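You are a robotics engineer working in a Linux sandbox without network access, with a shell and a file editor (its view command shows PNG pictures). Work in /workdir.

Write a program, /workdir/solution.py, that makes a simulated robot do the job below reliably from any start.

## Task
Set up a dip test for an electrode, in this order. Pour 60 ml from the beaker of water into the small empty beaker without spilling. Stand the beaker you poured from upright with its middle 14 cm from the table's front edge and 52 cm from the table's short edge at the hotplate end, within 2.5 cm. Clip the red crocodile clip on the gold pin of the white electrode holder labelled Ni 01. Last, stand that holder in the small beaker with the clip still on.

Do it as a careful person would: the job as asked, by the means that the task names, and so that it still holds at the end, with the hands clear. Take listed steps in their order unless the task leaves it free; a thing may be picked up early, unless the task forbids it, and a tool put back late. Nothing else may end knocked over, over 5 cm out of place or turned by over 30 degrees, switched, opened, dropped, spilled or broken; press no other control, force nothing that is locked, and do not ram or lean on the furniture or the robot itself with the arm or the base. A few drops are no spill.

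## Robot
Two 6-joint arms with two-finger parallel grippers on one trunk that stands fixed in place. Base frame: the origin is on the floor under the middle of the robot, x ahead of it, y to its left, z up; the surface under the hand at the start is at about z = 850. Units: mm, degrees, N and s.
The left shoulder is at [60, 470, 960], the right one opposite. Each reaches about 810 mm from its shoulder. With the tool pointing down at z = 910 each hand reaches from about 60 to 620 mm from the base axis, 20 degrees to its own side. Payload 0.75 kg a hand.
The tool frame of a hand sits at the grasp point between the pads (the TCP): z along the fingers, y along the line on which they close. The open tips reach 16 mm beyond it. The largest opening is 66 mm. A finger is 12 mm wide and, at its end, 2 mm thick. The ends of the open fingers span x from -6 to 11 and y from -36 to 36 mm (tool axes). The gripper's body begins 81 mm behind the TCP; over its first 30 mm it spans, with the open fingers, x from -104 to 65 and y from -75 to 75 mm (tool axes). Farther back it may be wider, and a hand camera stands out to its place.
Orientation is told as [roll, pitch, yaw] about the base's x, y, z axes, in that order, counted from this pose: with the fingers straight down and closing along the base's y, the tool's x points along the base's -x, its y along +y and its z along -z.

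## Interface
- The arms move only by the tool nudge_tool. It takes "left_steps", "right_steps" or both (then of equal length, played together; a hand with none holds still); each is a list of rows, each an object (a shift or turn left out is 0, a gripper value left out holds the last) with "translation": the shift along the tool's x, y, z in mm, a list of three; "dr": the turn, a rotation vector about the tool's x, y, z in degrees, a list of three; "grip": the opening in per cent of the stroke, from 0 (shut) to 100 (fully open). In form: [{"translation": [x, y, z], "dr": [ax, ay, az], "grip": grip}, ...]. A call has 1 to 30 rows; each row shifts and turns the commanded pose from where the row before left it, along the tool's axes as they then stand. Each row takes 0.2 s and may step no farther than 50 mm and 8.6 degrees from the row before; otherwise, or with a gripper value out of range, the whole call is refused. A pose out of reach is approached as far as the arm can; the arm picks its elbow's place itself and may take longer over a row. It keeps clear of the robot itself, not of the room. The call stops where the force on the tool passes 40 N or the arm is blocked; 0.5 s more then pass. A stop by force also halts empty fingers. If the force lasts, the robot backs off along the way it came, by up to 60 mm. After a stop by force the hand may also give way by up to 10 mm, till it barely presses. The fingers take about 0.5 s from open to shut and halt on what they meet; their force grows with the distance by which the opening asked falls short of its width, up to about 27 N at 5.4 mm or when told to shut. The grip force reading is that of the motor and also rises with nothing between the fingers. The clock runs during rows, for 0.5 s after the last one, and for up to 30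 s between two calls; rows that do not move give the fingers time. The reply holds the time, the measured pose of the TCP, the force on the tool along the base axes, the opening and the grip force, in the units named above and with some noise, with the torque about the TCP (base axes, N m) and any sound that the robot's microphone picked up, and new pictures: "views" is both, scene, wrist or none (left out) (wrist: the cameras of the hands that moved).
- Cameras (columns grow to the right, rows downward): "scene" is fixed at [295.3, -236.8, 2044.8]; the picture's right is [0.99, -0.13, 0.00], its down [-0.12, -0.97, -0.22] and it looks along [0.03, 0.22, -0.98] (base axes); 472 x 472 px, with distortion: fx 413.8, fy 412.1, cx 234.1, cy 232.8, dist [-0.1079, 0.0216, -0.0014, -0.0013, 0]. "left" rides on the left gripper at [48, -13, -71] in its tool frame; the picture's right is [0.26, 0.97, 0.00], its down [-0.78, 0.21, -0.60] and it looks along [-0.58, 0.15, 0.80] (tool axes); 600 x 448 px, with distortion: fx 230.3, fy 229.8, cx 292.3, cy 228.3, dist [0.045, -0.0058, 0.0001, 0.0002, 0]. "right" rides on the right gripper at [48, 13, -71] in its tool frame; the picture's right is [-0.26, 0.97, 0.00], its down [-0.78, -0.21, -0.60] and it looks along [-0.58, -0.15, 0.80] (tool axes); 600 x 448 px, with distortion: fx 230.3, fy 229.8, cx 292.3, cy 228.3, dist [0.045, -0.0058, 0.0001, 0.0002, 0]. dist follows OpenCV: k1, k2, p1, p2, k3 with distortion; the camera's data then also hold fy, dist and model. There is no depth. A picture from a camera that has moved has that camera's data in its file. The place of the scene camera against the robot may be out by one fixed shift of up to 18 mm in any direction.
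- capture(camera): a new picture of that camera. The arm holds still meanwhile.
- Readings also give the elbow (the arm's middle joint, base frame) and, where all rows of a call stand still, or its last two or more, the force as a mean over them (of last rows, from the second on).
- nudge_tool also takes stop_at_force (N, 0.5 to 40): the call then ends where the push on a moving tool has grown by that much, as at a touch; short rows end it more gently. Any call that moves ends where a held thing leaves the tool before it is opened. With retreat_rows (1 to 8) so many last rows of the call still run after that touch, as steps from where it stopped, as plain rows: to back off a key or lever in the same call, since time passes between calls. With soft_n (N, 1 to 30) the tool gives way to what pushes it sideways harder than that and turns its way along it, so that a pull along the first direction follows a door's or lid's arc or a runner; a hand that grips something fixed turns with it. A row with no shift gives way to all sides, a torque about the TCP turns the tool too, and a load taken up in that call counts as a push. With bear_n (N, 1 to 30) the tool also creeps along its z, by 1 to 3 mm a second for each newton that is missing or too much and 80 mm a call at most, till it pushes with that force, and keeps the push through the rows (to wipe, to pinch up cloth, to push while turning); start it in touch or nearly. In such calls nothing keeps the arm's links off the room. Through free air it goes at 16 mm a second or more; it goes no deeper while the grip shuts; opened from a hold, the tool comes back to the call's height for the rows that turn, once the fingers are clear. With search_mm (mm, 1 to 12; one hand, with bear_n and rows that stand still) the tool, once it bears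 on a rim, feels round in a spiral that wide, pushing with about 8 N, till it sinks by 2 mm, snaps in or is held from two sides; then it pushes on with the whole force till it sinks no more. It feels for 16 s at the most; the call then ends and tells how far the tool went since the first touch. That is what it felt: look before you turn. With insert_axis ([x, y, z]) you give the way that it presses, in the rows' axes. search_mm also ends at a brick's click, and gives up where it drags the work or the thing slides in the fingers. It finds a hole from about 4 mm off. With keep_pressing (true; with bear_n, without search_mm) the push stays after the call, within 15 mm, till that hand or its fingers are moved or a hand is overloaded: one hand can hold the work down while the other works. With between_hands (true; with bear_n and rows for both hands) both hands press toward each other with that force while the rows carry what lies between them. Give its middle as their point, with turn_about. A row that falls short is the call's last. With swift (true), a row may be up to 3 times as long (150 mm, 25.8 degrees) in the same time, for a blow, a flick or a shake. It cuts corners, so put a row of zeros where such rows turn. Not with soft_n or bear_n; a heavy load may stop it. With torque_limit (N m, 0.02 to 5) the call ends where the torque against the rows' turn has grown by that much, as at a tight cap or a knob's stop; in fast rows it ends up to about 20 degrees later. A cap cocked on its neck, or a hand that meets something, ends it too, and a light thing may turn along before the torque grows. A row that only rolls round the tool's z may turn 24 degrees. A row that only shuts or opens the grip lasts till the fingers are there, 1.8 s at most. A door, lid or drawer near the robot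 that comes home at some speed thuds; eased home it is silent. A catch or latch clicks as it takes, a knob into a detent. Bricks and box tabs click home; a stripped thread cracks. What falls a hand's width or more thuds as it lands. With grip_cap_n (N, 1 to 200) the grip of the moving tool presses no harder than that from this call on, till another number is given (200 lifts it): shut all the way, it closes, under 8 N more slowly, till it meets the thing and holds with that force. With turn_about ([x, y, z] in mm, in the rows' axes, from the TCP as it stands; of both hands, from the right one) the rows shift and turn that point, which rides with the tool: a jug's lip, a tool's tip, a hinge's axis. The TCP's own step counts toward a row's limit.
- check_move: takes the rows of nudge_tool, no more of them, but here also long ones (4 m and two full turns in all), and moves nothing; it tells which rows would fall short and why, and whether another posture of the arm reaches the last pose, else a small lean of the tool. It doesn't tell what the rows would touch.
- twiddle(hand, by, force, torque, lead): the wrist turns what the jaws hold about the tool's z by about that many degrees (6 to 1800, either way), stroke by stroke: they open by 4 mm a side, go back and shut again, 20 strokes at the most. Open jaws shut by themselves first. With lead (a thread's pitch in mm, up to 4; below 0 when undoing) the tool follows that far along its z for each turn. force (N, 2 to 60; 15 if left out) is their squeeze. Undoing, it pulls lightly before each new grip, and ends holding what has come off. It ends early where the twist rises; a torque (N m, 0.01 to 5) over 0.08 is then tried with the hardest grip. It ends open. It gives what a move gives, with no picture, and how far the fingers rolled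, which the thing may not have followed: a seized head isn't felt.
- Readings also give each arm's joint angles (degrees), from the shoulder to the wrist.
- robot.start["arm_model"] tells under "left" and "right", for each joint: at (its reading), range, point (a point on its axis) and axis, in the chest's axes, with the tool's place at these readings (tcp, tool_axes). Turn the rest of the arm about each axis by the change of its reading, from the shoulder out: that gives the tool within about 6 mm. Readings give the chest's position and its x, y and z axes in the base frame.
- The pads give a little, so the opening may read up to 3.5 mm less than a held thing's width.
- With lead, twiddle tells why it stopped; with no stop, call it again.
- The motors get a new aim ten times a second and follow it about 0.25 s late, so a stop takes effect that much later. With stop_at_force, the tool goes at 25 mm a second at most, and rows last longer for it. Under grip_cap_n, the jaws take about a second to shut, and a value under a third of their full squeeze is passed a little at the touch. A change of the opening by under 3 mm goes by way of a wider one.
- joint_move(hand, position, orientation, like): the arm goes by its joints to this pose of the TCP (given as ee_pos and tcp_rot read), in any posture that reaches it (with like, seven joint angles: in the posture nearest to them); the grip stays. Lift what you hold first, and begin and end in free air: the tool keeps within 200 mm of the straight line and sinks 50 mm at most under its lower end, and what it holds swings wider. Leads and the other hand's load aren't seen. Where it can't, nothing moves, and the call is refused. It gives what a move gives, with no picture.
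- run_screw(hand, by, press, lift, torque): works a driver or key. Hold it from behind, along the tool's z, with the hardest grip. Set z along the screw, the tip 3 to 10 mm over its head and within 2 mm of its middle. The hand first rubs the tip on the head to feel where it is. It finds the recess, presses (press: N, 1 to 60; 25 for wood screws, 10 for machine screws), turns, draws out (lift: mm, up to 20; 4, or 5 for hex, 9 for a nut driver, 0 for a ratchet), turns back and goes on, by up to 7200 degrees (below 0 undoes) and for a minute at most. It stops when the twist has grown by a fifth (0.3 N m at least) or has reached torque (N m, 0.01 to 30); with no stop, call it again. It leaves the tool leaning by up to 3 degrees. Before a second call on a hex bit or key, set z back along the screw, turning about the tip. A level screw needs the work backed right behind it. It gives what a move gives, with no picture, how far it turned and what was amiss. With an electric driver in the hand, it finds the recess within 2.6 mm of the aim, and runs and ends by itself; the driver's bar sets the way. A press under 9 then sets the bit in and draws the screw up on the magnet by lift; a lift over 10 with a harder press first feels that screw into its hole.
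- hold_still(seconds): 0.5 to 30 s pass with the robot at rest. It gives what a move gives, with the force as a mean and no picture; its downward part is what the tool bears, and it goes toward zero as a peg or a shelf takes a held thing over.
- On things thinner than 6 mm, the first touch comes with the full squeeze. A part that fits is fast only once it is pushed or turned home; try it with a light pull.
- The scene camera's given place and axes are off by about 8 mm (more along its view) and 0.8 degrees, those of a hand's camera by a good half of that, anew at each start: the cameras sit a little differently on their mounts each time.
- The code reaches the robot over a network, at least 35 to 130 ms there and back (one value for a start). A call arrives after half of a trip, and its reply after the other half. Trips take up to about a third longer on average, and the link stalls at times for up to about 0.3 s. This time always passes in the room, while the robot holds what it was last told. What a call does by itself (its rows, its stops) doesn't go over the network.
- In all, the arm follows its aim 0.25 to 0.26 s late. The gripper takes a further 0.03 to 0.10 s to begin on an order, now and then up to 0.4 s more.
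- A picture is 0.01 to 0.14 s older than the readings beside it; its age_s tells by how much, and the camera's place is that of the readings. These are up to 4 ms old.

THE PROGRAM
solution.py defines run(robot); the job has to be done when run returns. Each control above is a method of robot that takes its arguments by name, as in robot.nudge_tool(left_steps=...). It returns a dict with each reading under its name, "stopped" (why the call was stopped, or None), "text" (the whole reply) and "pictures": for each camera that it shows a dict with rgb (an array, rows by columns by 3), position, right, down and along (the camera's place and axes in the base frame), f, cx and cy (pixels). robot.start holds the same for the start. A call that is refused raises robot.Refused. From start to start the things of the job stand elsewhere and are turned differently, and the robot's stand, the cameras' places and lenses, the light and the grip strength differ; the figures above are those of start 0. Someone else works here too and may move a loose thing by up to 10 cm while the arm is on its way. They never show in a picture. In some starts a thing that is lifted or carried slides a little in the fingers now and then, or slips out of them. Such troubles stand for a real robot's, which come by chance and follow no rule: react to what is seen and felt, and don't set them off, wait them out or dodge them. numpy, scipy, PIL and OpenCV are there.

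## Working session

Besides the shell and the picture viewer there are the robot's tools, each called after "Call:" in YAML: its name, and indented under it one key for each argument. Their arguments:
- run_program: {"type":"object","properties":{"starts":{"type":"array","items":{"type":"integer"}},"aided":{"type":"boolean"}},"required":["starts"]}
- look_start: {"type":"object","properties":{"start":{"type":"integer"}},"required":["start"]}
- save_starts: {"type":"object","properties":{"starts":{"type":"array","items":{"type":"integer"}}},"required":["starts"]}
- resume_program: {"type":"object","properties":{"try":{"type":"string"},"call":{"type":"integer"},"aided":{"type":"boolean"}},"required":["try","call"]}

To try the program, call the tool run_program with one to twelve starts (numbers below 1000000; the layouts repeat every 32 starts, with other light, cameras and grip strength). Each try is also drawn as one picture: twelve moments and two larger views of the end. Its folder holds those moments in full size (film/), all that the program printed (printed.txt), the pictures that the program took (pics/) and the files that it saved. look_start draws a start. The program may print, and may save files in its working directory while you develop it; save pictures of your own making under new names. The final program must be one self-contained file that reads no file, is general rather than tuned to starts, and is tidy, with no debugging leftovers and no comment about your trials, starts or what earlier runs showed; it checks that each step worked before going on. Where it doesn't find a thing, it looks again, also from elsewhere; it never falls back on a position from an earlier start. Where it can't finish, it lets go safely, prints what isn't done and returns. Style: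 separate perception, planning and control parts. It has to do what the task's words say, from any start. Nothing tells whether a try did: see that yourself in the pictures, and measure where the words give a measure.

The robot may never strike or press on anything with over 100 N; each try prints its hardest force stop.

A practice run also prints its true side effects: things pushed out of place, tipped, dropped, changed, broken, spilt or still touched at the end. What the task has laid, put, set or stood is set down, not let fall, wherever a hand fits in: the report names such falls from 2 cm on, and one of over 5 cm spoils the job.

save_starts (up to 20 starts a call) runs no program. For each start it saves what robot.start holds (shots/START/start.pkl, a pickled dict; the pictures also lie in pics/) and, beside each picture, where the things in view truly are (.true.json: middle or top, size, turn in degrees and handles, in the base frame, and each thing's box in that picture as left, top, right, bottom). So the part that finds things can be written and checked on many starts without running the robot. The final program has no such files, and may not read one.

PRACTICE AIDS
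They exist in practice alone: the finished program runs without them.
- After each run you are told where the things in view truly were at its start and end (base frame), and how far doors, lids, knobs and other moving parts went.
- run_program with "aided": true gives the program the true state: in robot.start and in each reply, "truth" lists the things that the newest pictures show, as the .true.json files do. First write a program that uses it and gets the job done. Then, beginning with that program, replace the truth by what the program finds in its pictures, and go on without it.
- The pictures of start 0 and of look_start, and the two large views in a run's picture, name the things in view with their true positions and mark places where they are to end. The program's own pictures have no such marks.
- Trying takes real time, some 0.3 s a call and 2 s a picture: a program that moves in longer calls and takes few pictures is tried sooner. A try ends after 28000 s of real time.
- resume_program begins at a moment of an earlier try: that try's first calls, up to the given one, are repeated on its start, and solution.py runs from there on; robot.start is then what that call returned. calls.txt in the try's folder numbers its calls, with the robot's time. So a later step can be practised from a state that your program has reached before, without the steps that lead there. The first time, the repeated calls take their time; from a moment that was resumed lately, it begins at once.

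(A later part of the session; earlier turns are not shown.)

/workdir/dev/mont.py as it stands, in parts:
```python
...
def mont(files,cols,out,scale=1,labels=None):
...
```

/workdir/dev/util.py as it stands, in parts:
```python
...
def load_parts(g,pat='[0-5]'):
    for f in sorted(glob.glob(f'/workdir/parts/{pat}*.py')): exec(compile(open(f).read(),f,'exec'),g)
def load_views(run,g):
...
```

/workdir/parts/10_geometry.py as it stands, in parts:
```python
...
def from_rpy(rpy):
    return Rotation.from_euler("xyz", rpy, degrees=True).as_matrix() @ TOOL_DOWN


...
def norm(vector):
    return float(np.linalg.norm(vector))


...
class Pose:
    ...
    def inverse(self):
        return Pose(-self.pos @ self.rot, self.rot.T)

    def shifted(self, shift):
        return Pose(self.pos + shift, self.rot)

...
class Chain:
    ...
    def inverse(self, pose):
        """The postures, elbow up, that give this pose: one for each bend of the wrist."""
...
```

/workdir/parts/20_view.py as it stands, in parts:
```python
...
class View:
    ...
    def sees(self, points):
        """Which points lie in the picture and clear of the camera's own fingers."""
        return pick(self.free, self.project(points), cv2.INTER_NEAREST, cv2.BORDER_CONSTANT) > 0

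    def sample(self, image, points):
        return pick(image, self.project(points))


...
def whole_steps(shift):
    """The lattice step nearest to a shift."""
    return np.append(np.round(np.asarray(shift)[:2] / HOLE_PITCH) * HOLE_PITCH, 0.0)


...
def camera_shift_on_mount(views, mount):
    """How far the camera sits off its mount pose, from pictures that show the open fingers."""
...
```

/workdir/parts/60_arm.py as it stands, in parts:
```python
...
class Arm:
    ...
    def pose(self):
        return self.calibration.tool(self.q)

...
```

Call:
run_program:
  starts: [1,3,4,5,8,10,14,20,23,26,28,31]
  aided: true

```text
start 1: the program ran to its end; ended at 52 s after 32 calls; force stops 0; side effects: none; picture: runs/017_start1/film.png
truly, at the start (base frame, mm): rinse beaker middle [550.0, 130.0, 892.0], turned -90.0 degrees; small beaker middle [461.0, 96.0, 886.0], turned 125.0 degrees; optical table front edge top [425.0, 80.0, 850.0], turned -90.0 degrees; red crocodile clip middle [571.0, -171.0, 855.0], turned 0.0 degrees; electrode holder middle [491.0, -90.0, 856.0], turned -90.0 degrees
truly, at the end (base frame, mm): rinse beaker middle [550.0, 130.0, 892.0], turned -90.0 degrees; small beaker middle [461.0, 96.0, 886.0], turned 125.0 degrees; optical table front edge top [425.0, 80.0, 850.0], turned -90.0 degrees; red crocodile clip middle [571.0, -171.0, 855.0], turned 0.0 degrees; electrode holder middle [491.0, -90.0, 856.0], turned -90.0 degrees; red lead middle [645.0, -362.0, 852.0]; webcam middle [789.0, -348.0, 909.0], turned -90.0 degrees; paper strip middle [748.0, -18.0, 850.0], its own corners [[719.0, 254.0, 850.0], [718.0, -291.0, 850.0], [776.0, -291.0, 850.0], [777.0, 254.0, 850.0]], 100% lying open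; paper strip middle [871.0, -30.0, 850.0], its own corners [[845.0, 242.0, 850.0], [844.0, -303.0, 850.0], [898.0, -303.0, 850.0], [899.0, 242.0, 850.0]], 100% lying open; medium stir bar middle [634.0, -585.0, 858.0], turned -96.0 degrees; long stir bar middle [650.0, -585.0, 858.0], turned -88.0 degrees; glass dish middle [650.0, -585.0, 856.0], turned -90.0 degrees; short stir bar middle [666.0, -585.0, 858.0], turned -80.0 degrees; electrode holder middle [938.0, -36.0, 870.0], turned 90.0 degrees; electrode holder middle [938.0, -18.0, 870.0], turned 90.0 degrees; electrode holder middle [939.0, -1.0, 870.0], turned 90.0 degrees
truly, parts that move: stirring speed knob turns from 0 (shut) to 280 (open) degrees: 0 at the start, 0 to 0 on the way, 0 at the end; heat knob turns from 0 (shut) to 280 (open) degrees: 0 at the start, 0 to 0 on the way, 0 at the end
left [  0.4   0.2  -0.1  -1.4  -0.5  -0.9   0.5   0.7  -3.1   0.4  -0.4  -0.2  10.5 -12.9  -0.9] [245, 103, 175, 177, 285, 240]
right [ 0.1  0.1 -0.2 -0.6 -0.7  0.   4.7 -0.9 -1.3 -0.2  0.2  0.   9.4 -9.5 -0.5] [204, 187, 192, 273, 250]

start 3: the program ran to its end; ended at 48 s after 32 calls; force stops 0; side effects: none; picture: runs/017_start3/film.png
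truly, at the start (base frame, mm): rinse beaker middle [444.0, 252.0, 892.0], turned 39.0 degrees; small beaker middle [343.0, 26.0, 886.0], turned 62.0 degrees; optical table front edge top [325.0, 80.0, 850.0], turned -90.0 degrees; red crocodile clip middle [471.0, -171.0, 855.0], turned 0.0 degrees; electrode holder middle [391.0, -90.0, 856.0], turned -90.0 degrees
truly, at the end (base frame, mm): rinse beaker middle [444.0, 252.0, 892.0], turned 39.0 degrees; small beaker middle [343.0, 26.0, 886.0], turned 62.0 degrees; optical table front edge top [325.0, 80.0, 850.0], turned -90.0 degrees; red crocodile clip middle [471.0, -171.0, 855.0], turned 0.0 degrees; electrode holder middle [391.0, -90.0, 856.0], turned -90.0 degrees; red lead middle [545.0, -362.0, 852.0]; paper strip middle [648.0, -18.0, 850.0], its own corners [[618.0, 254.0, 850.0], [619.0, -290.0, 850.0], [677.0, -290.0, 850.0], [676.0, 254.0, 850.0]], 100% lying open; webcam middle [689.0, -348.0, 909.0], turned -90.0 degrees; paper strip middle [771.0, -30.0, 850.0], its own corners [[745.0, 242.0, 850.0], [744.0, -302.0, 850.0], [798.0, -302.0, 850.0], [799.0, 242.0, 850.0]], 100% lying open; potentiostat power button middle [789.0, -393.0, 904.0], slid to -0.0 (shut 0.0, open 2.0); electrode holder middle [839.0, -36.0, 870.0], turned 90.0 degrees; electrode holder middle [839.0, -18.0, 870.0], turned 90.0 degrees; potentiostat run button middle [789.0, -425.0, 904.0], slid to -0.0 (shut 0.0, open 2.0); electrode holder middle [839.0, 0.0, 870.0], turned 90.0 degrees; electrode holder middle [839.0, 17.0, 870.0], turned -90.0 degrees; electrode holder middle [839.0, 34.0, 870.0], turned -90.0 degrees
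truly, parts that move: heat knob turns from 0 (shut) to 280 (open) degrees: 0 at the start, 0 to 0 on the way, 0 at the end; stirring speed knob turns from 0 (shut) to 280 (open) degrees: 0 at the start, 0 to 0 on the way, 0 at the end; potentiostat power button slides from 0 (shut) to 2 (open) mm: -0 at the start, -0 to -0 on the way, -0 at the end; potentiostat run button slides from 0 (shut) to 2 (open) mm: -0 at the start, -0 to -0 on the way, -0 at the end
left [  0.1   0.3  -0.4   0.   -1.4  -4.4  -4.1  -0.7  10.6   0.1   0.2  -0.1   6.1 -11.    0.3] [256, 127, 179, 178, 213, 254]
right [ 0.8  0.3 -0.2 -3.5 -0.7  2.2 -1.4 -0.8  4.8 -0.  -0.3  0.   8.1 -6.4  0.3] [202, 159, 145, 180, 199]

start 4: the program ran to its end; ended at 49 s after 32 calls; force stops 0; side effects: none; picture: runs/017_start4/film.png
truly, at the start (base frame, mm): rinse beaker middle [481.0, 176.0, 892.0], turned -124.0 degrees; small beaker middle [373.0, 31.0, 886.0], turned 78.0 degrees; optical table front edge top [375.0, 130.0, 850.0], turned -90.0 degrees; red crocodile clip middle [521.0, -121.0, 855.0], turned 0.0 degrees; electrode holder middle [441.0, -40.0, 856.0], turned -90.0 degrees
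truly, at the end (base frame, mm): rinse beaker middle [481.0, 176.0, 892.0], turned -124.0 degrees; small beaker middle [373.0, 31.0, 886.0], turned 78.0 degrees; optical table front edge top [375.0, 130.0, 850.0], turned -90.0 degrees; red crocodile clip middle [521.0, -121.0, 855.0], turned 0.0 degrees; electrode holder middle [441.0, -40.0, 856.0], turned -90.0 degrees; red lead middle [595.0, -312.0, 852.0]; paper strip middle [698.0, 32.0, 850.0], its own corners [[668.0, 304.0, 850.0], [669.0, -240.0, 850.0], [727.0, -240.0, 850.0], [726.0, 304.0, 850.0]], 100% lying open; webcam middle [739.0, -298.0, 909.0], turned -90.0 degrees; paper strip middle [821.0, 20.0, 850.0], its own corners [[795.0, 292.0, 850.0], [794.0, -252.0, 850.0], [848.0, -252.0, 850.0], [849.0, 292.0, 850.0]], 100% lying open; potentiostat power button middle [839.0, -343.0, 904.0], slid to -0.0 (shut 0.0, open 2.0); potentiostat run button middle [839.0, -375.0, 904.0], slid to -0.0 (shut 0.0, open 2.0); electrode holder middle [889.0, 14.0, 870.0], turned 90.0 degrees; medium stir bar middle [584.0, -535.0, 858.0], turned -96.0 degrees; electrode holder middle [889.0, 32.0, 870.0], turned 90.0 degrees; long stir bar middle [600.0, -535.0, 858.0], turned -88.0 degrees; glass dish middle [600.0, -535.0, 856.0], turned -90.0 degrees
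truly, parts that move: heat knob turns from 0 (shut) to 280 (open) degrees: 0 at the start, 0 to 0 on the way, 0 at the end; stirring speed knob turns from 0 (shut) to 280 (open) degrees: 0 at the start, 0 to 0 on the way, 0 at the end; potentiostat power button slides from 0 (shut) to 2 (open) mm: -0 at the start, -0 to -0 on the way, -0 at the end; potentiostat run button slides from 0 (shut) to 2 (open) mm: -0 at the start, -0 to -0 on the way, -0 at the end
left [  0.8   0.2  -0.4  -2.9  -1.7   1.2  -6.1   3.5  -0.2  -0.1   0.    0.    5.3 -15.9  -1.1] [283, 138, 185, 159, 220, 257]
right [ 0.2  0.2 -0.3 -2.1 -0.7  1.8  1.3 -0.3 -7.5  0.2 -0.3 -0.1  6.9 -7.1 -0. ] [213, 166, 161, 219, 229]

start 5: the program ran to its end; ended at 51 s after 32 calls; force stops 0; side effects: none; picture: runs/017_start5/film.png
truly, at the start (base frame, mm): rinse beaker middle [502.0, 155.0, 892.0], turned 13.0 degrees; small beaker middle [433.0, -41.0, 886.0], turned 11.0 degrees; optical table front edge top [375.0, 30.0, 850.0], turned -90.0 degrees; red crocodile clip middle [521.0, -221.0, 855.0], turned 0.0 degrees; electrode holder middle [441.0, -140.0, 856.0], turned -90.0 degrees
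truly, at the end (base frame, mm): rinse beaker middle [502.0, 155.0, 892.0], turned 13.0 degrees; small beaker middle [433.0, -41.0, 886.0], turned 11.0 degrees; optical table front edge top [375.0, 30.0, 850.0], turned -90.0 degrees; red crocodile clip middle [521.0, -221.0, 855.0], turned 0.0 degrees; electrode holder middle [441.0, -140.0, 856.0], turned -90.0 degrees; red lead middle [595.0, -412.0, 852.0]; paper strip middle [697.0, -68.0, 850.0], its own corners [[669.0, 204.0, 850.0], [668.0, -341.0, 850.0], [726.0, -341.0, 850.0], [727.0, 204.0, 850.0]], 100% lying open; webcam middle [739.0, -398.0, 909.0], turned -90.0 degrees; paper strip middle [821.0, -80.0, 850.0], its own corners [[795.0, 192.0, 850.0], [794.0, -353.0, 850.0], [848.0, -353.0, 850.0], [849.0, 192.0, 850.0]], 100% lying open; potentiostat power button middle [839.0, -443.0, 904.0], slid to -0.0 (shut 0.0, open 2.0); electrode holder middle [888.0, -86.0, 870.0], turned 90.0 degrees; potentiostat run button middle [839.0, -475.0, 904.0], slid to -0.0 (shut 0.0, open 2.0); electrode holder middle [888.0, -68.0, 870.0], turned 90.0 degrees; electrode holder middle [888.0, -50.0, 870.0], turned 90.0 degrees; electrode holder middle [888.0, -34.0, 870.0], turned -90.0 degrees; electrode holder middle [888.0, -16.0, 870.0], turned -90.0 degrees
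truly, parts that move: heat knob turns from 0 (shut) to 280 (open) degrees: 0 at the start, 0 to 0 on the way, 0 at the end; stirring speed knob turns from 0 (shut) to 280 (open) degrees: 0 at the start, 0 to 0 on the way, 0 at the end; potentiostat power button slides from 0 (shut) to 2 (open) mm: -0 at the start, -0 to -0 on the way, -0 at the end; potentiostat run button slides from 0 (shut) to 2 (open) mm: -0 at the start, -0 to -0 on the way, -0 at the end
left [  1.   -0.1  -0.   -3.4   0.6  -2.   -6.1   1.9  -0.   -0.2   0.1  -0.   14.7 -15.4  -1.6] [262, 87, 204, 189, 221, 278]
right [ -0.4   0.   -0.    0.8   2.6   1.1  -3.    3.5   3.2   0.1   0.2  -0.1  20.6 -11.    0.2] [267, 203, 176, 243, 250]

start 8: the program ran to its end; ended at 50 s after 32 calls; force stops 0; side effects: none; picture: runs/017_start8/film.png
truly, at the start (base frame, mm): rinse beaker middle [451.0, 157.0, 892.0], turned -174.0 degrees; small beaker middle [421.0, -21.0, 886.0], turned -152.0 degrees; optical table front edge top [325.0, 80.0, 850.0], turned -90.0 degrees; red crocodile clip middle [471.0, -171.0, 855.0], turned 0.0 degrees; electrode holder middle [391.0, -90.0, 856.0], turned -90.0 degrees; red lead middle [545.0, -362.0, 852.0]
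truly, at the end (base frame, mm): rinse beaker middle [451.0, 157.0, 892.0], turned -174.0 degrees; small beaker middle [421.0, -21.0, 886.0], turned -152.0 degrees; optical table front edge top [325.0, 80.0, 850.0], turned -90.0 degrees; red crocodile clip middle [471.0, -171.0, 855.0], turned 0.0 degrees; electrode holder middle [391.0, -90.0, 856.0], turned -90.0 degrees; red lead middle [545.0, -362.0, 852.0]; paper strip middle [648.0, -18.0, 850.0], its own corners [[618.0, 254.0, 850.0], [619.0, -290.0, 850.0], [677.0, -290.0, 850.0], [676.0, 254.0, 850.0]], 100% lying open; webcam middle [689.0, -348.0, 909.0], turned -90.0 degrees; paper strip middle [771.0, -30.0, 850.0], its own corners [[745.0, 242.0, 850.0], [744.0, -302.0, 850.0], [798.0, -302.0, 850.0], [799.0, 242.0, 850.0]], 100% lying open; potentiostat power button middle [789.0, -393.0, 904.0], slid to -0.0 (shut 0.0, open 2.0); potentiostat run button middle [789.0, -425.0, 904.0], slid to -0.0 (shut 0.0, open 2.0); electrode holder middle [839.0, -36.0, 870.0], turned 90.0 degrees; electrode holder middle [839.0, -18.0, 870.0], turned 90.0 degrees; long stir bar middle [550.0, -585.0, 858.0], turned -88.0 degrees; glass dish middle [550.0, -585.0, 856.0], turned -90.0 degrees; electrode holder middle [839.0, 0.0, 870.0], turned 90.0 degrees
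truly, parts that move: heat knob turns from 0 (shut) to 280 (open) degrees: 0 at the start, 0 to 0 on the way, 0 at the end; stirring speed knob turns from 0 (shut) to 280 (open) degrees: 0 at the start, 0 to 0 on the way, 0 at the end; potentiostat power button slides from 0 (shut) to 2 (open) mm: -0 at the start, -0 to -0 on the way, -0 at the end; potentiostat run button slides from 0 (shut) to 2 (open) mm: -0 at the start, -0 to -0 on the way, -0 at the end
left [-0.5 -0.1  0.1  1.8 -1.7 -0.1 -2.9 -4.3  0.3 -0.3 -0.1 -0.1  8.  -9.6 -0.4] [249, 123, 180, 174, 202, 233]
right [  0.2   0.2  -0.   -0.6   0.5  -2.5   3.7  -2.9  -2.2   0.2  -0.7  -0.   13.8 -12.1   0.9] [282, 191, 165, 218, 236]

start 10: the program ran to its end; ended at 51 s after 32 calls; force stops 0; side effects: none; picture: runs/017_start10/film.png
truly, at the start (base frame, mm): rinse beaker middle [481.0, 123.0, 892.0], turned 96.0 degrees; small beaker middle [367.0, 66.0, 886.0], turned -100.0 degrees; optical table front edge top [425.0, 80.0, 850.0], turned -90.0 degrees; red crocodile clip middle [571.0, -171.0, 855.0], turned 0.0 degrees; electrode holder middle [491.0, -90.0, 856.0], turned -90.0 degrees
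truly, at the end (base frame, mm): rinse beaker middle [481.0, 123.0, 892.0], turned 96.0 degrees; small beaker middle [367.0, 66.0, 886.0], turned -100.0 degrees; optical table front edge top [425.0, 80.0, 850.0], turned -90.0 degrees; red crocodile clip middle [571.0, -171.0, 855.0], turned 0.0 degrees; electrode holder middle [491.0, -90.0, 856.0], turned -90.0 degrees; red lead middle [645.0, -362.0, 852.0]; paper strip middle [748.0, -18.0, 850.0], its own corners [[719.0, 254.0, 850.0], [718.0, -291.0, 850.0], [776.0, -291.0, 850.0], [777.0, 254.0, 850.0]], 100% lying open; webcam middle [789.0, -348.0, 909.0], turned -90.0 degrees; paper strip middle [871.0, -30.0, 850.0], its own corners [[845.0, 242.0, 850.0], [844.0, -303.0, 850.0], [898.0, -303.0, 850.0], [899.0, 242.0, 850.0]], 100% lying open; potentiostat power button middle [889.0, -393.0, 904.0], slid to -0.0 (shut 0.0, open 2.0); medium stir bar middle [634.0, -585.0, 858.0], turned -96.0 degrees; long stir bar middle [650.0, -585.0, 858.0], turned -88.0 degrees; glass dish middle [650.0, -585.0, 856.0], turned -90.0 degrees; short stir bar middle [666.0, -585.0, 858.0], turned -80.0 degrees; electrode holder middle [938.0, -36.0, 870.0], turned 90.0 degrees; electrode holder middle [938.0, -18.0, 870.0], turned 90.0 degrees
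truly, parts that move: stirring speed knob turns from 0 (shut) to 280 (open) degrees: 0 at the start, 0 to 0 on the way, 0 at the end; heat knob turns from 0 (shut) to 280 (open) degrees: 0 at the start, 0 to 0 on the way, 0 at the end; potentiostat power button slides from 0 (shut) to 2 (open) mm: -0 at the start, -0 to -0 on the way, -0 at the end
left [  0.2   0.1   0.5  -0.1  -0.5   1.2   0.2   0.4  -3.3  -0.3  -0.6  -0.   13.  -10.1  -0. ] [128, 111, 146, 155, 228, 193]
right [ -0.4  -0.   -0.5   1.4   0.1   1.5  -2.3  -4.    6.2   0.2  -0.1  -0.   10.9 -12.2  -1.6] [170, 194, 186, 251, 265]

start 14: the program ran to its end; ended at 46 s after 32 calls; force stops 0; side effects: none; picture: runs/017_start14/film.png
truly, at the start (base frame, mm): rinse beaker middle [456.0, 255.0, 892.0], turned 83.0 degrees; small beaker middle [382.0, 72.0, 886.0], turned 169.0 degrees; optical table front edge top [325.0, 80.0, 850.0], turned -90.0 degrees; red crocodile clip middle [471.0, -171.0, 855.0], turned 0.0 degrees; electrode holder middle [391.0, -90.0, 856.0], turned -90.0 degrees
truly, at the end (base frame, mm): rinse beaker middle [456.0, 255.0, 892.0], turned 83.0 degrees; small beaker middle [382.0, 72.0, 886.0], turned 169.0 degrees; optical table front edge top [325.0, 80.0, 850.0], turned -90.0 degrees; red crocodile clip middle [471.0, -171.0, 855.0], turned 0.0 degrees; electrode holder middle [391.0, -90.0, 856.0], turned -90.0 degrees; red lead middle [545.0, -362.0, 852.0]; paper strip middle [648.0, -18.0, 850.0], its own corners [[618.0, 254.0, 850.0], [619.0, -290.0, 850.0], [677.0, -290.0, 850.0], [676.0, 254.0, 850.0]], 100% lying open; webcam middle [689.0, -348.0, 909.0], turned -90.0 degrees; paper strip middle [771.0, -30.0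, 850.0], its own corners [[745.0, 242.0, 850.0], [744.0, -302.0, 850.0], [798.0, -302.0, 850.0], [799.0, 242.0, 850.0]], 100% lying open; electrode holder middle [839.0, -36.0, 870.0], turned 90.0 degrees; electrode holder middle [839.0, -18.0, 870.0], turned 90.0 degrees; electrode holder middle [839.0, 0.0, 870.0], turned 90.0 degrees; electrode holder middle [839.0, 17.0, 870.0], turned -90.0 degrees; electrode holder middle [839.0, 34.0, 870.0], turned -90.0 degrees; electrode holder middle [839.0, 53.0, 870.0], turned 90.0 degrees; green lead middle [863.0, 21.0, 865.0]
truly, parts that move: heat knob turns from 0 (shut) to 280 (open) degrees: 0 at the start, 0 to 0 on the way, 0 at the end; stirring speed knob turns from 0 (shut) to 280 (open) degrees: 0 at the start, 0 to 0 on the way, 0 at the end
left [ -0.2  -0.   -0.2   1.   -2.6   1.4  -2.4  -0.5  -1.4  -0.2  -0.3  -0.1   3.1 -11.1  -2. ] [295, 121, 199, 177, 216, 262]
right [ 1.2  0.2 -0.1 -5.   0.9 -0.9  6.6  1.5  0.2  0.2 -0.3 -0.  13.4 -4.4 -1.7] [311, 208, 185, 240, 259]

start 20: the program ran to its end; ended at 51 s after 32 calls; force stops 0; side effects: none; picture: runs/017_start20/film.png
truly, at the start (base frame, mm): rinse beaker middle [539.0, 224.0, 892.0], turned -148.0 degrees; small beaker middle [516.0, -26.0, 886.0], turned 172.0 degrees; optical table front edge top [425.0, 80.0, 850.0], turned -90.0 degrees; red crocodile clip middle [571.0, -171.0, 855.0], turned 0.0 degrees; electrode holder middle [491.0, -90.0, 856.0], turned -90.0 degrees
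truly, at the end (base frame, mm): rinse beaker middle [539.0, 224.0, 892.0], turned -148.0 degrees; small beaker middle [516.0, -26.0, 886.0], turned 172.0 degrees; optical table front edge top [425.0, 80.0, 850.0], turned -90.0 degrees; red crocodile clip middle [571.0, -171.0, 855.0], turned 0.0 degrees; electrode holder middle [491.0, -90.0, 856.0], turned -90.0 degrees; red lead middle [645.0, -362.0, 852.0]; paper strip middle [748.0, -18.0, 850.0], its own corners [[719.0, 254.0, 850.0], [718.0, -291.0, 850.0], [776.0, -291.0, 850.0], [777.0, 254.0, 850.0]], 100% lying open; webcam middle [789.0, -348.0, 909.0], turned -90.0 degrees; paper strip middle [871.0, -30.0, 850.0], its own corners [[845.0, 242.0, 850.0], [844.0, -303.0, 850.0], [898.0, -303.0, 850.0], [899.0, 242.0, 850.0]], 100% lying open; electrode holder middle [938.0, -36.0, 870.0], turned 90.0 degrees; medium stir bar middle [634.0, -585.0, 858.0], turned -96.0 degrees; long stir bar middle [650.0, -585.0, 858.0], turned -88.0 degrees; glass dish middle [650.0, -585.0, 856.0], turned -90.0 degrees; short stir bar middle [666.0, -585.0, 858.0], turned -80.0 degrees; electrode holder middle [938.0, -18.0, 870.0], turned 90.0 degrees; potentiostat middle [907.0, -445.0, 876.0], turned -90.0 degrees
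truly, parts that move: stirring speed knob turns from 0 (shut) to 280 (open) degrees: 0 at the start, 0 to 0 on the way, 0 at the end; heat knob turns from 0 (shut) to 280 (open) degrees: 0 at the start, 0 to 0 on the way, 0 at the end
left [ -0.3  -0.2   0.3   0.9  -1.1   3.9  -4.5  -4.7  -0.2   0.   -0.3  -0.1  10.5 -10.5  -0.1] [87, 102, 178, 170, 226, 231]
right [  0.1   0.1  -0.3   0.3  -1.3  -0.3   5.    2.4  -7.3  -0.2  -0.7   0.    7.9 -13.6  -0.6] [198, 167, 185, 273, 256]

start 23: the program ran to its end; ended at 48 s after 32 calls; force stops 0; side effects: none; picture: runs/017_start23/film.png
truly, at the start (base frame, mm): rinse beaker middle [428.0, 68.0, 892.0], turned 173.0 degrees; small beaker middle [324.0, -25.0, 886.0], turned 141.0 degrees; optical table front edge top [375.0, 30.0, 850.0], turned -90.0 degrees; red crocodile clip middle [521.0, -221.0, 855.0], turned 0.0 degrees; electrode holder middle [441.0, -140.0, 856.0], turned -90.0 degrees
truly, at the end (base frame, mm): rinse beaker middle [428.0, 68.0, 892.0], turned 173.0 degrees; small beaker middle [423.0, -38.0, 886.0], turned 142.0 degrees; optical table front edge top [375.0, 30.0, 850.0], turned -90.0 degrees; red crocodile clip middle [521.0, -221.0, 855.0], turned 0.0 degrees; electrode holder middle [441.0, -140.0, 856.0], turned -90.0 degrees; red lead middle [595.0, -412.0, 852.0]; paper strip middle [698.0, -68.0, 850.0], its own corners [[668.0, 204.0, 850.0], [669.0, -340.0, 850.0], [727.0, -340.0, 850.0], [726.0, 204.0, 850.0]], 100% lying open; webcam middle [739.0, -398.0, 909.0], turned -90.0 degrees; paper strip middle [821.0, -80.0, 850.0], its own corners [[795.0, 192.0, 850.0], [794.0, -352.0, 850.0], [848.0, -352.0, 850.0], [849.0, 192.0, 850.0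]], 100% lying open; electrode holder middle [889.0, -86.0, 870.0], turned 90.0 degrees; electrode holder middle [889.0, -68.0, 870.0], turned 90.0 degrees; electrode holder middle [889.0, -50.0, 870.0], turned 90.0 degrees; electrode holder middle [889.0, -33.0, 870.0], turned -90.0 degrees; medium stir bar middle [584.0, -635.0, 858.0], turned -96.0 degrees; long stir bar middle [600.0, -635.0, 858.0], turned -88.0 degrees; glass dish middle [600.0, -635.0, 856.0], turned -90.0 degrees
truly, parts that move: heat knob turns from 0 (shut) to 280 (open) degrees: 0 at the start, 0 to 0 on the way, 0 at the end; stirring speed knob turns from 0 (shut) to 280 (open) degrees: 0 at the start, 0 to 0 on the way, 0 at the end
left [  1.1  -0.2   0.5   3.   -0.6   2.   -3.5   2.6   6.    0.1  -0.2   1.2   0.7 -22.1   1.4] [228, 80, 211, 193, 259, 285]
right [ -0.7  -0.1  -0.2   2.4  -1.3  -1.1  -0.1   0.    5.4  -0.2  -0.3  -0.    8.5 -13.5  -0.3] [222, 191, 183, 254, 259]

start 26: the program ran to its end; ended at 50 s after 32 calls; force stops 0; side effects: none; picture: runs/017_start26/film.png
truly, at the start (base frame, mm): rinse beaker middle [434.0, 195.0, 892.0], turned -148.0 degrees; small beaker middle [322.0, 131.0, 886.0], turned -59.0 degrees; optical table front edge top [375.0, 130.0, 850.0], turned -90.0 degrees; red crocodile clip middle [521.0, -121.0, 855.0], turned 0.0 degrees; electrode holder middle [441.0, -40.0, 856.0], turned -90.0 degrees
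truly, at the end (base frame, mm): rinse beaker middle [434.0, 195.0, 892.0], turned -148.0 degrees; small beaker middle [322.0, 131.0, 886.0], turned -59.0 degrees; optical table front edge top [375.0, 130.0, 850.0], turned -90.0 degrees; red crocodile clip middle [521.0, -121.0, 855.0], turned 0.0 degrees; electrode holder middle [441.0, -40.0, 856.0], turned -90.0 degrees; red lead middle [595.0, -312.0, 852.0]; webcam middle [739.0, -298.0, 909.0], turned -90.0 degrees; paper strip middle [698.0, 32.0, 850.0], its own corners [[668.0, 304.0, 850.0], [669.0, -240.0, 850.0], [727.0, -240.0, 850.0], [726.0, 304.0, 850.0]], 100% lying open; paper strip middle [821.0, 20.0, 850.0], its own corners [[795.0, 292.0, 850.0], [794.0, -252.0, 850.0], [848.0, -252.0, 850.0], [849.0, 292.0, 850.0]], 100% lying open; electrode holder middle [889.0, 14.0, 870.0], turned 90.0 degrees; medium stir bar middle [584.0, -535.0, 858.0], turned -96.0 degrees; long stir bar middle [600.0, -535.0, 858.0], turned -88.0 degrees; glass dish middle [600.0, -535.0, 856.0], turned -90.0 degrees; electrode holder middle [889.0, 32.0, 870.0], turned 90.0 degrees; short stir bar middle [616.0, -535.0, 858.0], turned -80.0 degrees; potentiostat middle [857.0, -395.0, 876.0], turned -90.0 degrees
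truly, parts that move: heat knob turns from 0 (shut) to 280 (open) degrees: 0 at the start, 0 to 0 on the way, 0 at the end; stirring speed knob turns from 0 (shut) to 280 (open) degrees: 0 at the start, 0 to 0 on the way, 0 at the end
left [ -0.2   0.3   0.1   0.5  -1.8   2.6  -7.9   2.3   7.4  -0.1  -0.1  -0.    6.8 -11.9   1.2] [252, 135, 194, 168, 228, 271]
right [ -0.4  -0.1   0.1   1.5   0.6   2.    4.   -1.3  -0.8  -0.3  -0.4   0.   16.2 -13.6  -0.1] [221, 177, 181, 230, 247]

start 28: the program ran to its end; ended at 50 s after 32 calls; force stops 0; side effects: none; picture: runs/017_start28/film.png
truly, at the start (base frame, mm): rinse beaker middle [506.0, 271.0, 892.0], turned -135.0 degrees; small beaker middle [463.0, 82.0, 886.0], turned -40.0 degrees; optical table front edge top [375.0, 130.0, 850.0], turned -90.0 degrees; red crocodile clip middle [521.0, -121.0, 855.0], turned 0.0 degrees; electrode holder middle [441.0, -40.0, 856.0], turned -90.0 degrees
truly, at the end (base frame, mm): rinse beaker middle [506.0, 271.0, 892.0], turned -135.0 degrees; small beaker middle [463.0, 82.0, 886.0], turned -40.0 degrees; optical table front edge top [375.0, 130.0, 850.0], turned -90.0 degrees; red crocodile clip middle [521.0, -121.0, 855.0], turned 0.0 degrees; electrode holder middle [441.0, -40.0, 856.0], turned -90.0 degrees; red lead middle [595.0, -312.0, 852.0]; paper strip middle [698.0, 32.0, 850.0], its own corners [[668.0, 304.0, 850.0], [669.0, -240.0, 850.0], [727.0, -240.0, 850.0], [726.0, 304.0, 850.0]], 100% lying open; webcam middle [739.0, -298.0, 909.0], turned -90.0 degrees; paper strip middle [821.0, 20.0, 850.0], its own corners [[795.0, 292.0, 850.0], [794.0, -252.0, 850.0], [848.0, -252.0, 850.0], [849.0, 292.0,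 850.0]], 100% lying open; electrode holder middle [889.0, 14.0, 870.0], turned 90.0 degrees; electrode holder middle [889.0, 32.0, 870.0], turned 90.0 degrees; medium stir bar middle [584.0, -535.0, 858.0], turned -96.0 degrees; long stir bar middle [600.0, -535.0, 858.0], turned -88.0 degrees; glass dish middle [600.0, -535.0, 856.0], turned -90.0 degrees; electrode holder middle [889.0, 50.0, 870.0], turned 90.0 degrees; potentiostat middle [857.0, -395.0, 876.0], turned -90.0 degrees
truly, parts that move: heat knob turns from 0 (shut) to 280 (open) degrees: 0 at the start, 0 to 0 on the way, 0 at the end; stirring speed knob turns from 0 (shut) to 280 (open) degrees: 0 at the start, 0 to 0 on the way, 0 at the end
left [  0.7   0.3  -0.1  -2.2  -1.2   4.    8.   -0.5  -2.7  -0.1  -0.   -0.1   7.8 -13.6   0. ] [298, 163, 186, 165, 271, 275]
right [  0.1   0.   -0.1  -0.6   0.5   2.5   0.7  -2.1  -1.8   0.1  -0.2  -0.   13.2 -10.3  -0.7] [250, 200, 171, 234, 237]

start 31: the program ran to its end; ended at 49 s after 32 calls; force stops 0; side effects: none; picture: runs/017_start31/film.png
truly, at the start (base frame, mm): rinse beaker middle [402.0, 236.0, 892.0], turned 33.0 degrees; small beaker middle [386.0, 24.0, 886.0], turned -68.0 degrees; optical table front edge top [325.0, 130.0, 850.0], turned -90.0 degrees; red crocodile clip middle [471.0, -121.0, 855.0], turned 0.0 degrees; electrode holder middle [391.0, -40.0, 856.0], turned -90.0 degrees; red lead middle [545.0, -312.0, 852.0]
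truly, at the end (base frame, mm): rinse beaker middle [402.0, 236.0, 892.0], turned 33.0 degrees; small beaker middle [450.0, 20.0, 886.0], turned -70.0 degrees; optical table front edge top [325.0, 130.0, 850.0], turned -90.0 degrees; red crocodile clip middle [471.0, -121.0, 855.0], turned 0.0 degrees; electrode holder middle [391.0, -40.0, 856.0], turned -90.0 degrees; red lead middle [545.0, -312.0, 852.0]; paper strip middle [648.0, 32.0, 850.0], its own corners [[618.0, 304.0, 850.0], [619.0, -240.0, 850.0], [677.0, -240.0, 850.0], [676.0, 304.0, 850.0]], 100% lying open; webcam middle [689.0, -298.0, 909.0], turned -90.0 degrees; paper strip middle [771.0, 20.0, 850.0], its own corners [[745.0, 292.0, 850.0], [744.0, -252.0, 850.0], [798.0, -252.0, 850.0], [799.0, 292.0, 850.0]], 100% lying open; electrode holder middle [839.0, 14.0, 870.0], turned 90.0 degrees; electrode holder middle [839.0, 32.0, 870.0], turned 90.0 degrees; electrode holder middle [839.0, 50.0, 870.0], turned 90.0 degrees; medium stir bar middle [534.0, -535.0, 858.0], turned -96.0 degrees; electrode holder middle [839.0, 67.0, 870.0], turned -90.0 degrees; long stir bar middle [550.0, -535.0, 858.0], turned -88.0 degrees; glass dish middle [550.0, -535.0, 856.0], turned -90.0 degrees
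truly, parts that move: heat knob turns from 0 (shut) to 280 (open) degrees: 0 at the start, 0 to 0 on the way, 0 at the end; stirring speed knob turns from 0 (shut) to 280 (open) degrees: 0 at the start, 0 to 0 on the way, 0 at the end
left [-0.7  0.2  0.3  2.7 -0.4 -3.8 -3.5  0.7 -2.9 -0.2  0.1 -0.1 12.7 -8.8  1.7] [257, 132, 166, 171, 183, 227]
right [ 0.3 -0.2 -0.3 -1.4  0.6  0.3  2.3 -0.9 -1.2 -0.2  0.5  0.  13.4 -8.2 -2.1] [298, 207, 173, 228, 246]
```

```bash
cd /workdir; cat > dev/moves.py <<'E'
import pickle,sys,numpy as np
for r in sys.argv[1:]:
    R=pickle.load(open(f'runs/{r}/rec.pkl','rb')); last={}; 
    for i,(k,d) in enumerate(R):
        if 't' in d: st=d
        for t in d.get('truth') or []:
            n=t['name']
            if n in('rinse beaker','small beaker','red crocodile clip') or (n=='electrode holder' and t['centre'][0]<700):
                c=np.array(t['centre']); 
                dist=lambda s:int(np.linalg.norm(np.array(s['left_ee_pos'])-last[n][0])),lambda s:int(np.linalg.norm(np.array(s['right_ee_pos'])-last[n][0]))
                if n in last and np.linalg.norm(c-last[n][0])>3 and min(dist[0](last[n][2]),dist[1](last[n][2]))>60:
                    print(r,n,last[n][0],'->',c,'calls',last[n][1],i,[(j,round(R[j][1]['t']),dist[0](R[j][1]),dist[1](R[j][1])) for j in range(max(0,last[n][1]-6),i+1) if 't' in R[j][1]])
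                last[n]=(c,i,st)
E
python3 dev/moves.py 017_start23 017_start31; cat > /tmp/a.py <<'E'
import sys; sys.path.insert(0,'dev')
from util import *; from mont import mont
load_parts(globals()); V=load_views('017_start23',globals())
def topw(v,x0,x1,y0,y1,st,h=0):
    x,y=np.meshgrid(np.arange(x0,x1,st),np.arange(y0,y1,st),indexing='ij'); P=np.stack([x,y,0*x+850+h],-1)
    return v.sample(v.rgb[:,:,::-1].copy(),P)*v.sees(P)[...,None]
mont([topw(v,150,750,-300,760,1.7) for v in V[:6]],3,'view/a.png')
E
python3 /tmp/a.py
```

```text
017_start23 small beaker [324. -25. 886.] -> [423. -38. 886.] calls 28 29 [(23, 39, 500, 189), (25, 41, 500, 244), (27, 43, 500, 124), (29, 46, 500, 198)]
017_start31 small beaker [386.  24. 886.] -> [450.  20. 886.] calls 28 29 [(23, 39, 446, 188), (25, 40, 446, 271), (27, 43, 446, 117), (29, 47, 446, 97)]
```

View /workdir/view/a.png

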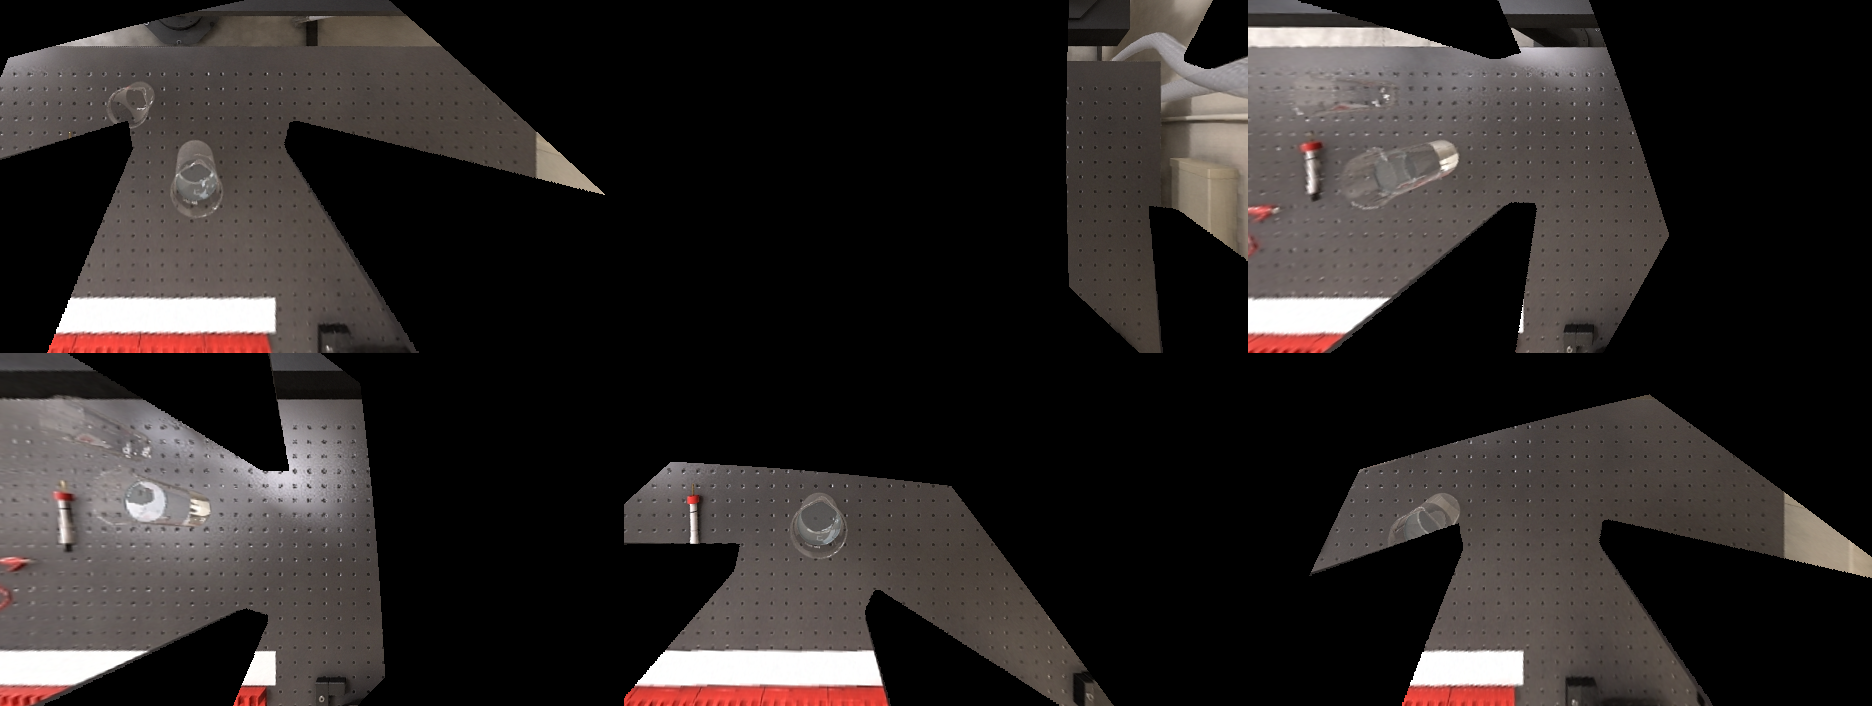

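```bash
cd /workdir; cat > /tmp/a.py <<'E'
import sys; sys.path.insert(0,'dev')
from util import *; from mont import mont
load_parts(globals()); np.set_printoptions(precision=1)
for run in sorted(glob.glob('runs/01[67]*')):
    run=run[5:]; V=load_views(run,globals()); R=pickle.load(open(f'runs/{run}/rec.pkl','rb'))
    for side in ('left','right'):
        rd=[]; 
        for k,d in R:
            if 't' in d: st=d
            if side in d['pictures']: rd.append((Pose(np.array(st[side+'_ee_pos']),from_rpy(st[side+'_tcp_rot'])),d['pictures'][side]))
        W=[v for v in V if v.d['side']==side and v.tag.startswith('survey')]
        p=rd[0][1]; mount=rd[0][0].inverse()@Pose(np.array(p['position']),Rotation.from_matrix(np.column_stack([p['right'],p['down'],p['along']])).as_matrix())
        mount=mount.shifted(camera_shift_on_mount(W,mount))
        off=np.array([(v.pose@mount.inverse()).pos-r.pos-[12.5,-12.5,0] for v,(r,p) in zip(W,rd)])
        off-=[whole_steps(o) for o in off]
        print(run,side[0],'mean',off.mean(0),'spread',abs(off-off.mean(0)).max(0), off[:,:2].round().astype(int).tolist())
E
python3 /tmp/a.py
```

```text
016_start2 l mean [ 1.5  1.9 -0.7] spread [2.6 4.  3.9] [[4, -2], [-1, 1], [0, 2], [2, 2], [3, 5], [1, 5]]
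016_start2 r mean [ 1.   5.8 -2.8] spread [2.4 3.8 5.6] [[3, 8], [2, 2], [-1, 4], [-1, 9], [2, 6]]
016_start6 l mean [-0.3 -1.9 -0.2] spread [5.  9.1 7.6] [[-5, 7], [3, 2], [2, -2], [0, -3], [-2, -9], [1, -6]]
016_start6 r mean [-0.5  4.6  0. ] spread [1.6 1.8 1.9] [[0, 6], [0, 3], [-1, 3], [-2, 6], [0, 5]]
017_start1 l mean [ 0.8 -0.4 -1.3] spread [0.5 3.  2.7] [[1, -2], [0, 3], [1, 0], [1, 0], [0, -2], [1, -1]]
017_start1 r mean [-0.4  4.2 -0.5] spread [0.5 1.  1.2] [[-1, 5], [0, 4], [0, 4], [-1, 5], [0, 4]]
017_start10 l mean [ 0.6  1.3 -2.8] spread [1.2 1.1 2.1] [[0, 1], [0, 2], [0, 1], [2, 0], [1, 1], [0, 2]]
017_start10 r mean [-2.   2.   1.3] spread [0.6 1.2 1.4] [[-3, 1], [-2, 3], [-2, 2], [-2, 2], [-2, 2]]
017_start14 l mean [-2.2 -4.8 -0.2] spread [3.1 4.6 0.6] [[-4, -7], [0, 0], [-1, -5], [1, -4], [-4, -7], [-4, -6]]
017_start14 r mean [ 4.3  0.7 -3.5] spread [2.7 1.9 1.2] [[6, 2], [4, -1], [2, 1], [4, 2], [6, 0]]
017_start20 l mean [0.2 0.3 0.1] spread [1.  2.2 1.3] [[1, 3], [0, 1], [0, 0], [1, 0], [0, -1], [-1, 0]]
017_start20 r mean [-1.7  4.2  1.3] spread [0.6 0.4 0.9] [[-2, 5], [-1, 4], [-1, 4], [-2, 4], [-1, 4]]
017_start23 l mean [-0.5  0.7  0.1] spread [1.5 2.4 2.3] [[0, 3], [0, 0], [-1, -2], [1, 0], [0, 2], [-2, 2]]
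017_start23 r mean [-2.6  4.8  1.9] spread [1.4 1.1 1.3] [[-4, 5], [-3, 6], [-1, 4], [-2, 4], [-3, 5]]
017_start26 l mean [-0.4 -2.8 -1.3] spread [2.2 3.4 1.7] [[-2, -5], [0, 1], [0, -3], [2, -2], [-1, -4], [-1, -4]]
017_start26 r mean [ 0.7 -0.9  0. ] spread [1.  1.3 1.3] [[2, -2], [0, 0], [0, 0], [1, -2], [1, -1]]
017_start28 l mean [ 0.8 -1.2 -1.2] spread [1.3 4.7 3.1] [[1, -3], [0, 3], [1, 0], [2, -1], [0, -5], [1, -3]]
017_start28 r mean [ 0.7  0.4 -0. ] spread [1.  0.7 0.5] [[1, 0], [0, 0], [0, 1], [1, 0], [1, 0]]
017_start3 l mean [-1.8 -2.6  0.5] spread [2.5 4.  1.8] [[-4, -5], [0, 1], [-1, -2], [1, -2], [-4, -4], [-3, -4]]
017_start3 r mean [ 1.7  4.4 -1. ] spread [1.  2.2 1.1] [[2, 6], [2, 2], [1, 4], [1, 5], [2, 4]]
017_start31 l mean [-0.7 -0.1 -1.2] spread [2.9 1.6 3.1] [[-2, 0], [0, -1], [-1, -2], [2, 0], [-1, 1], [-3, 1]]
017_start31 r mean [0.9 1.5 0.1] spread [1.2 0.4 0.5] [[2, 2], [1, 1], [0, 2], [1, 2], [1, 1]]
017_start4 l mean [ 0.6 -3.1 -0.5] spread [1.7 5.2 3.6] [[1, -5], [1, 2], [2, 0], [0, -2], [-1, -6], [2, -7]]
017_start4 r mean [ 1.   4.1 -0.2] spread [1.9 1.6 1.1] [[1, 6], [1, 3], [-1, 3], [1, 4], [2, 5]]
017_start5 l mean [ 2.3  1.9 -1.4] spread [2.3 1.9 2.9] [[4, 1], [0, 4], [2, 4], [1, 0], [3, 0], [3, 3]]
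017_start5 r mean [ 1.9 -4.7 -0.9] spread [1.3 1.9 1.3] [[3, -5], [1, -3], [1, -4], [3, -6], [2, -5]]
017_start8 l mean [-1.6 -1.9  0.6] spread [3.  1.7 1.1] [[-4, -3], [0, 0], [-1, -2], [1, -2], [-3, -2], [-3, -2]]
017_start8 r mean [ 1.2 -0.6  0.3] spread [0.8 0.7 0.7] [[2, 0], [1, -1], [1, 0], [1, -1], [1, -1]]
```

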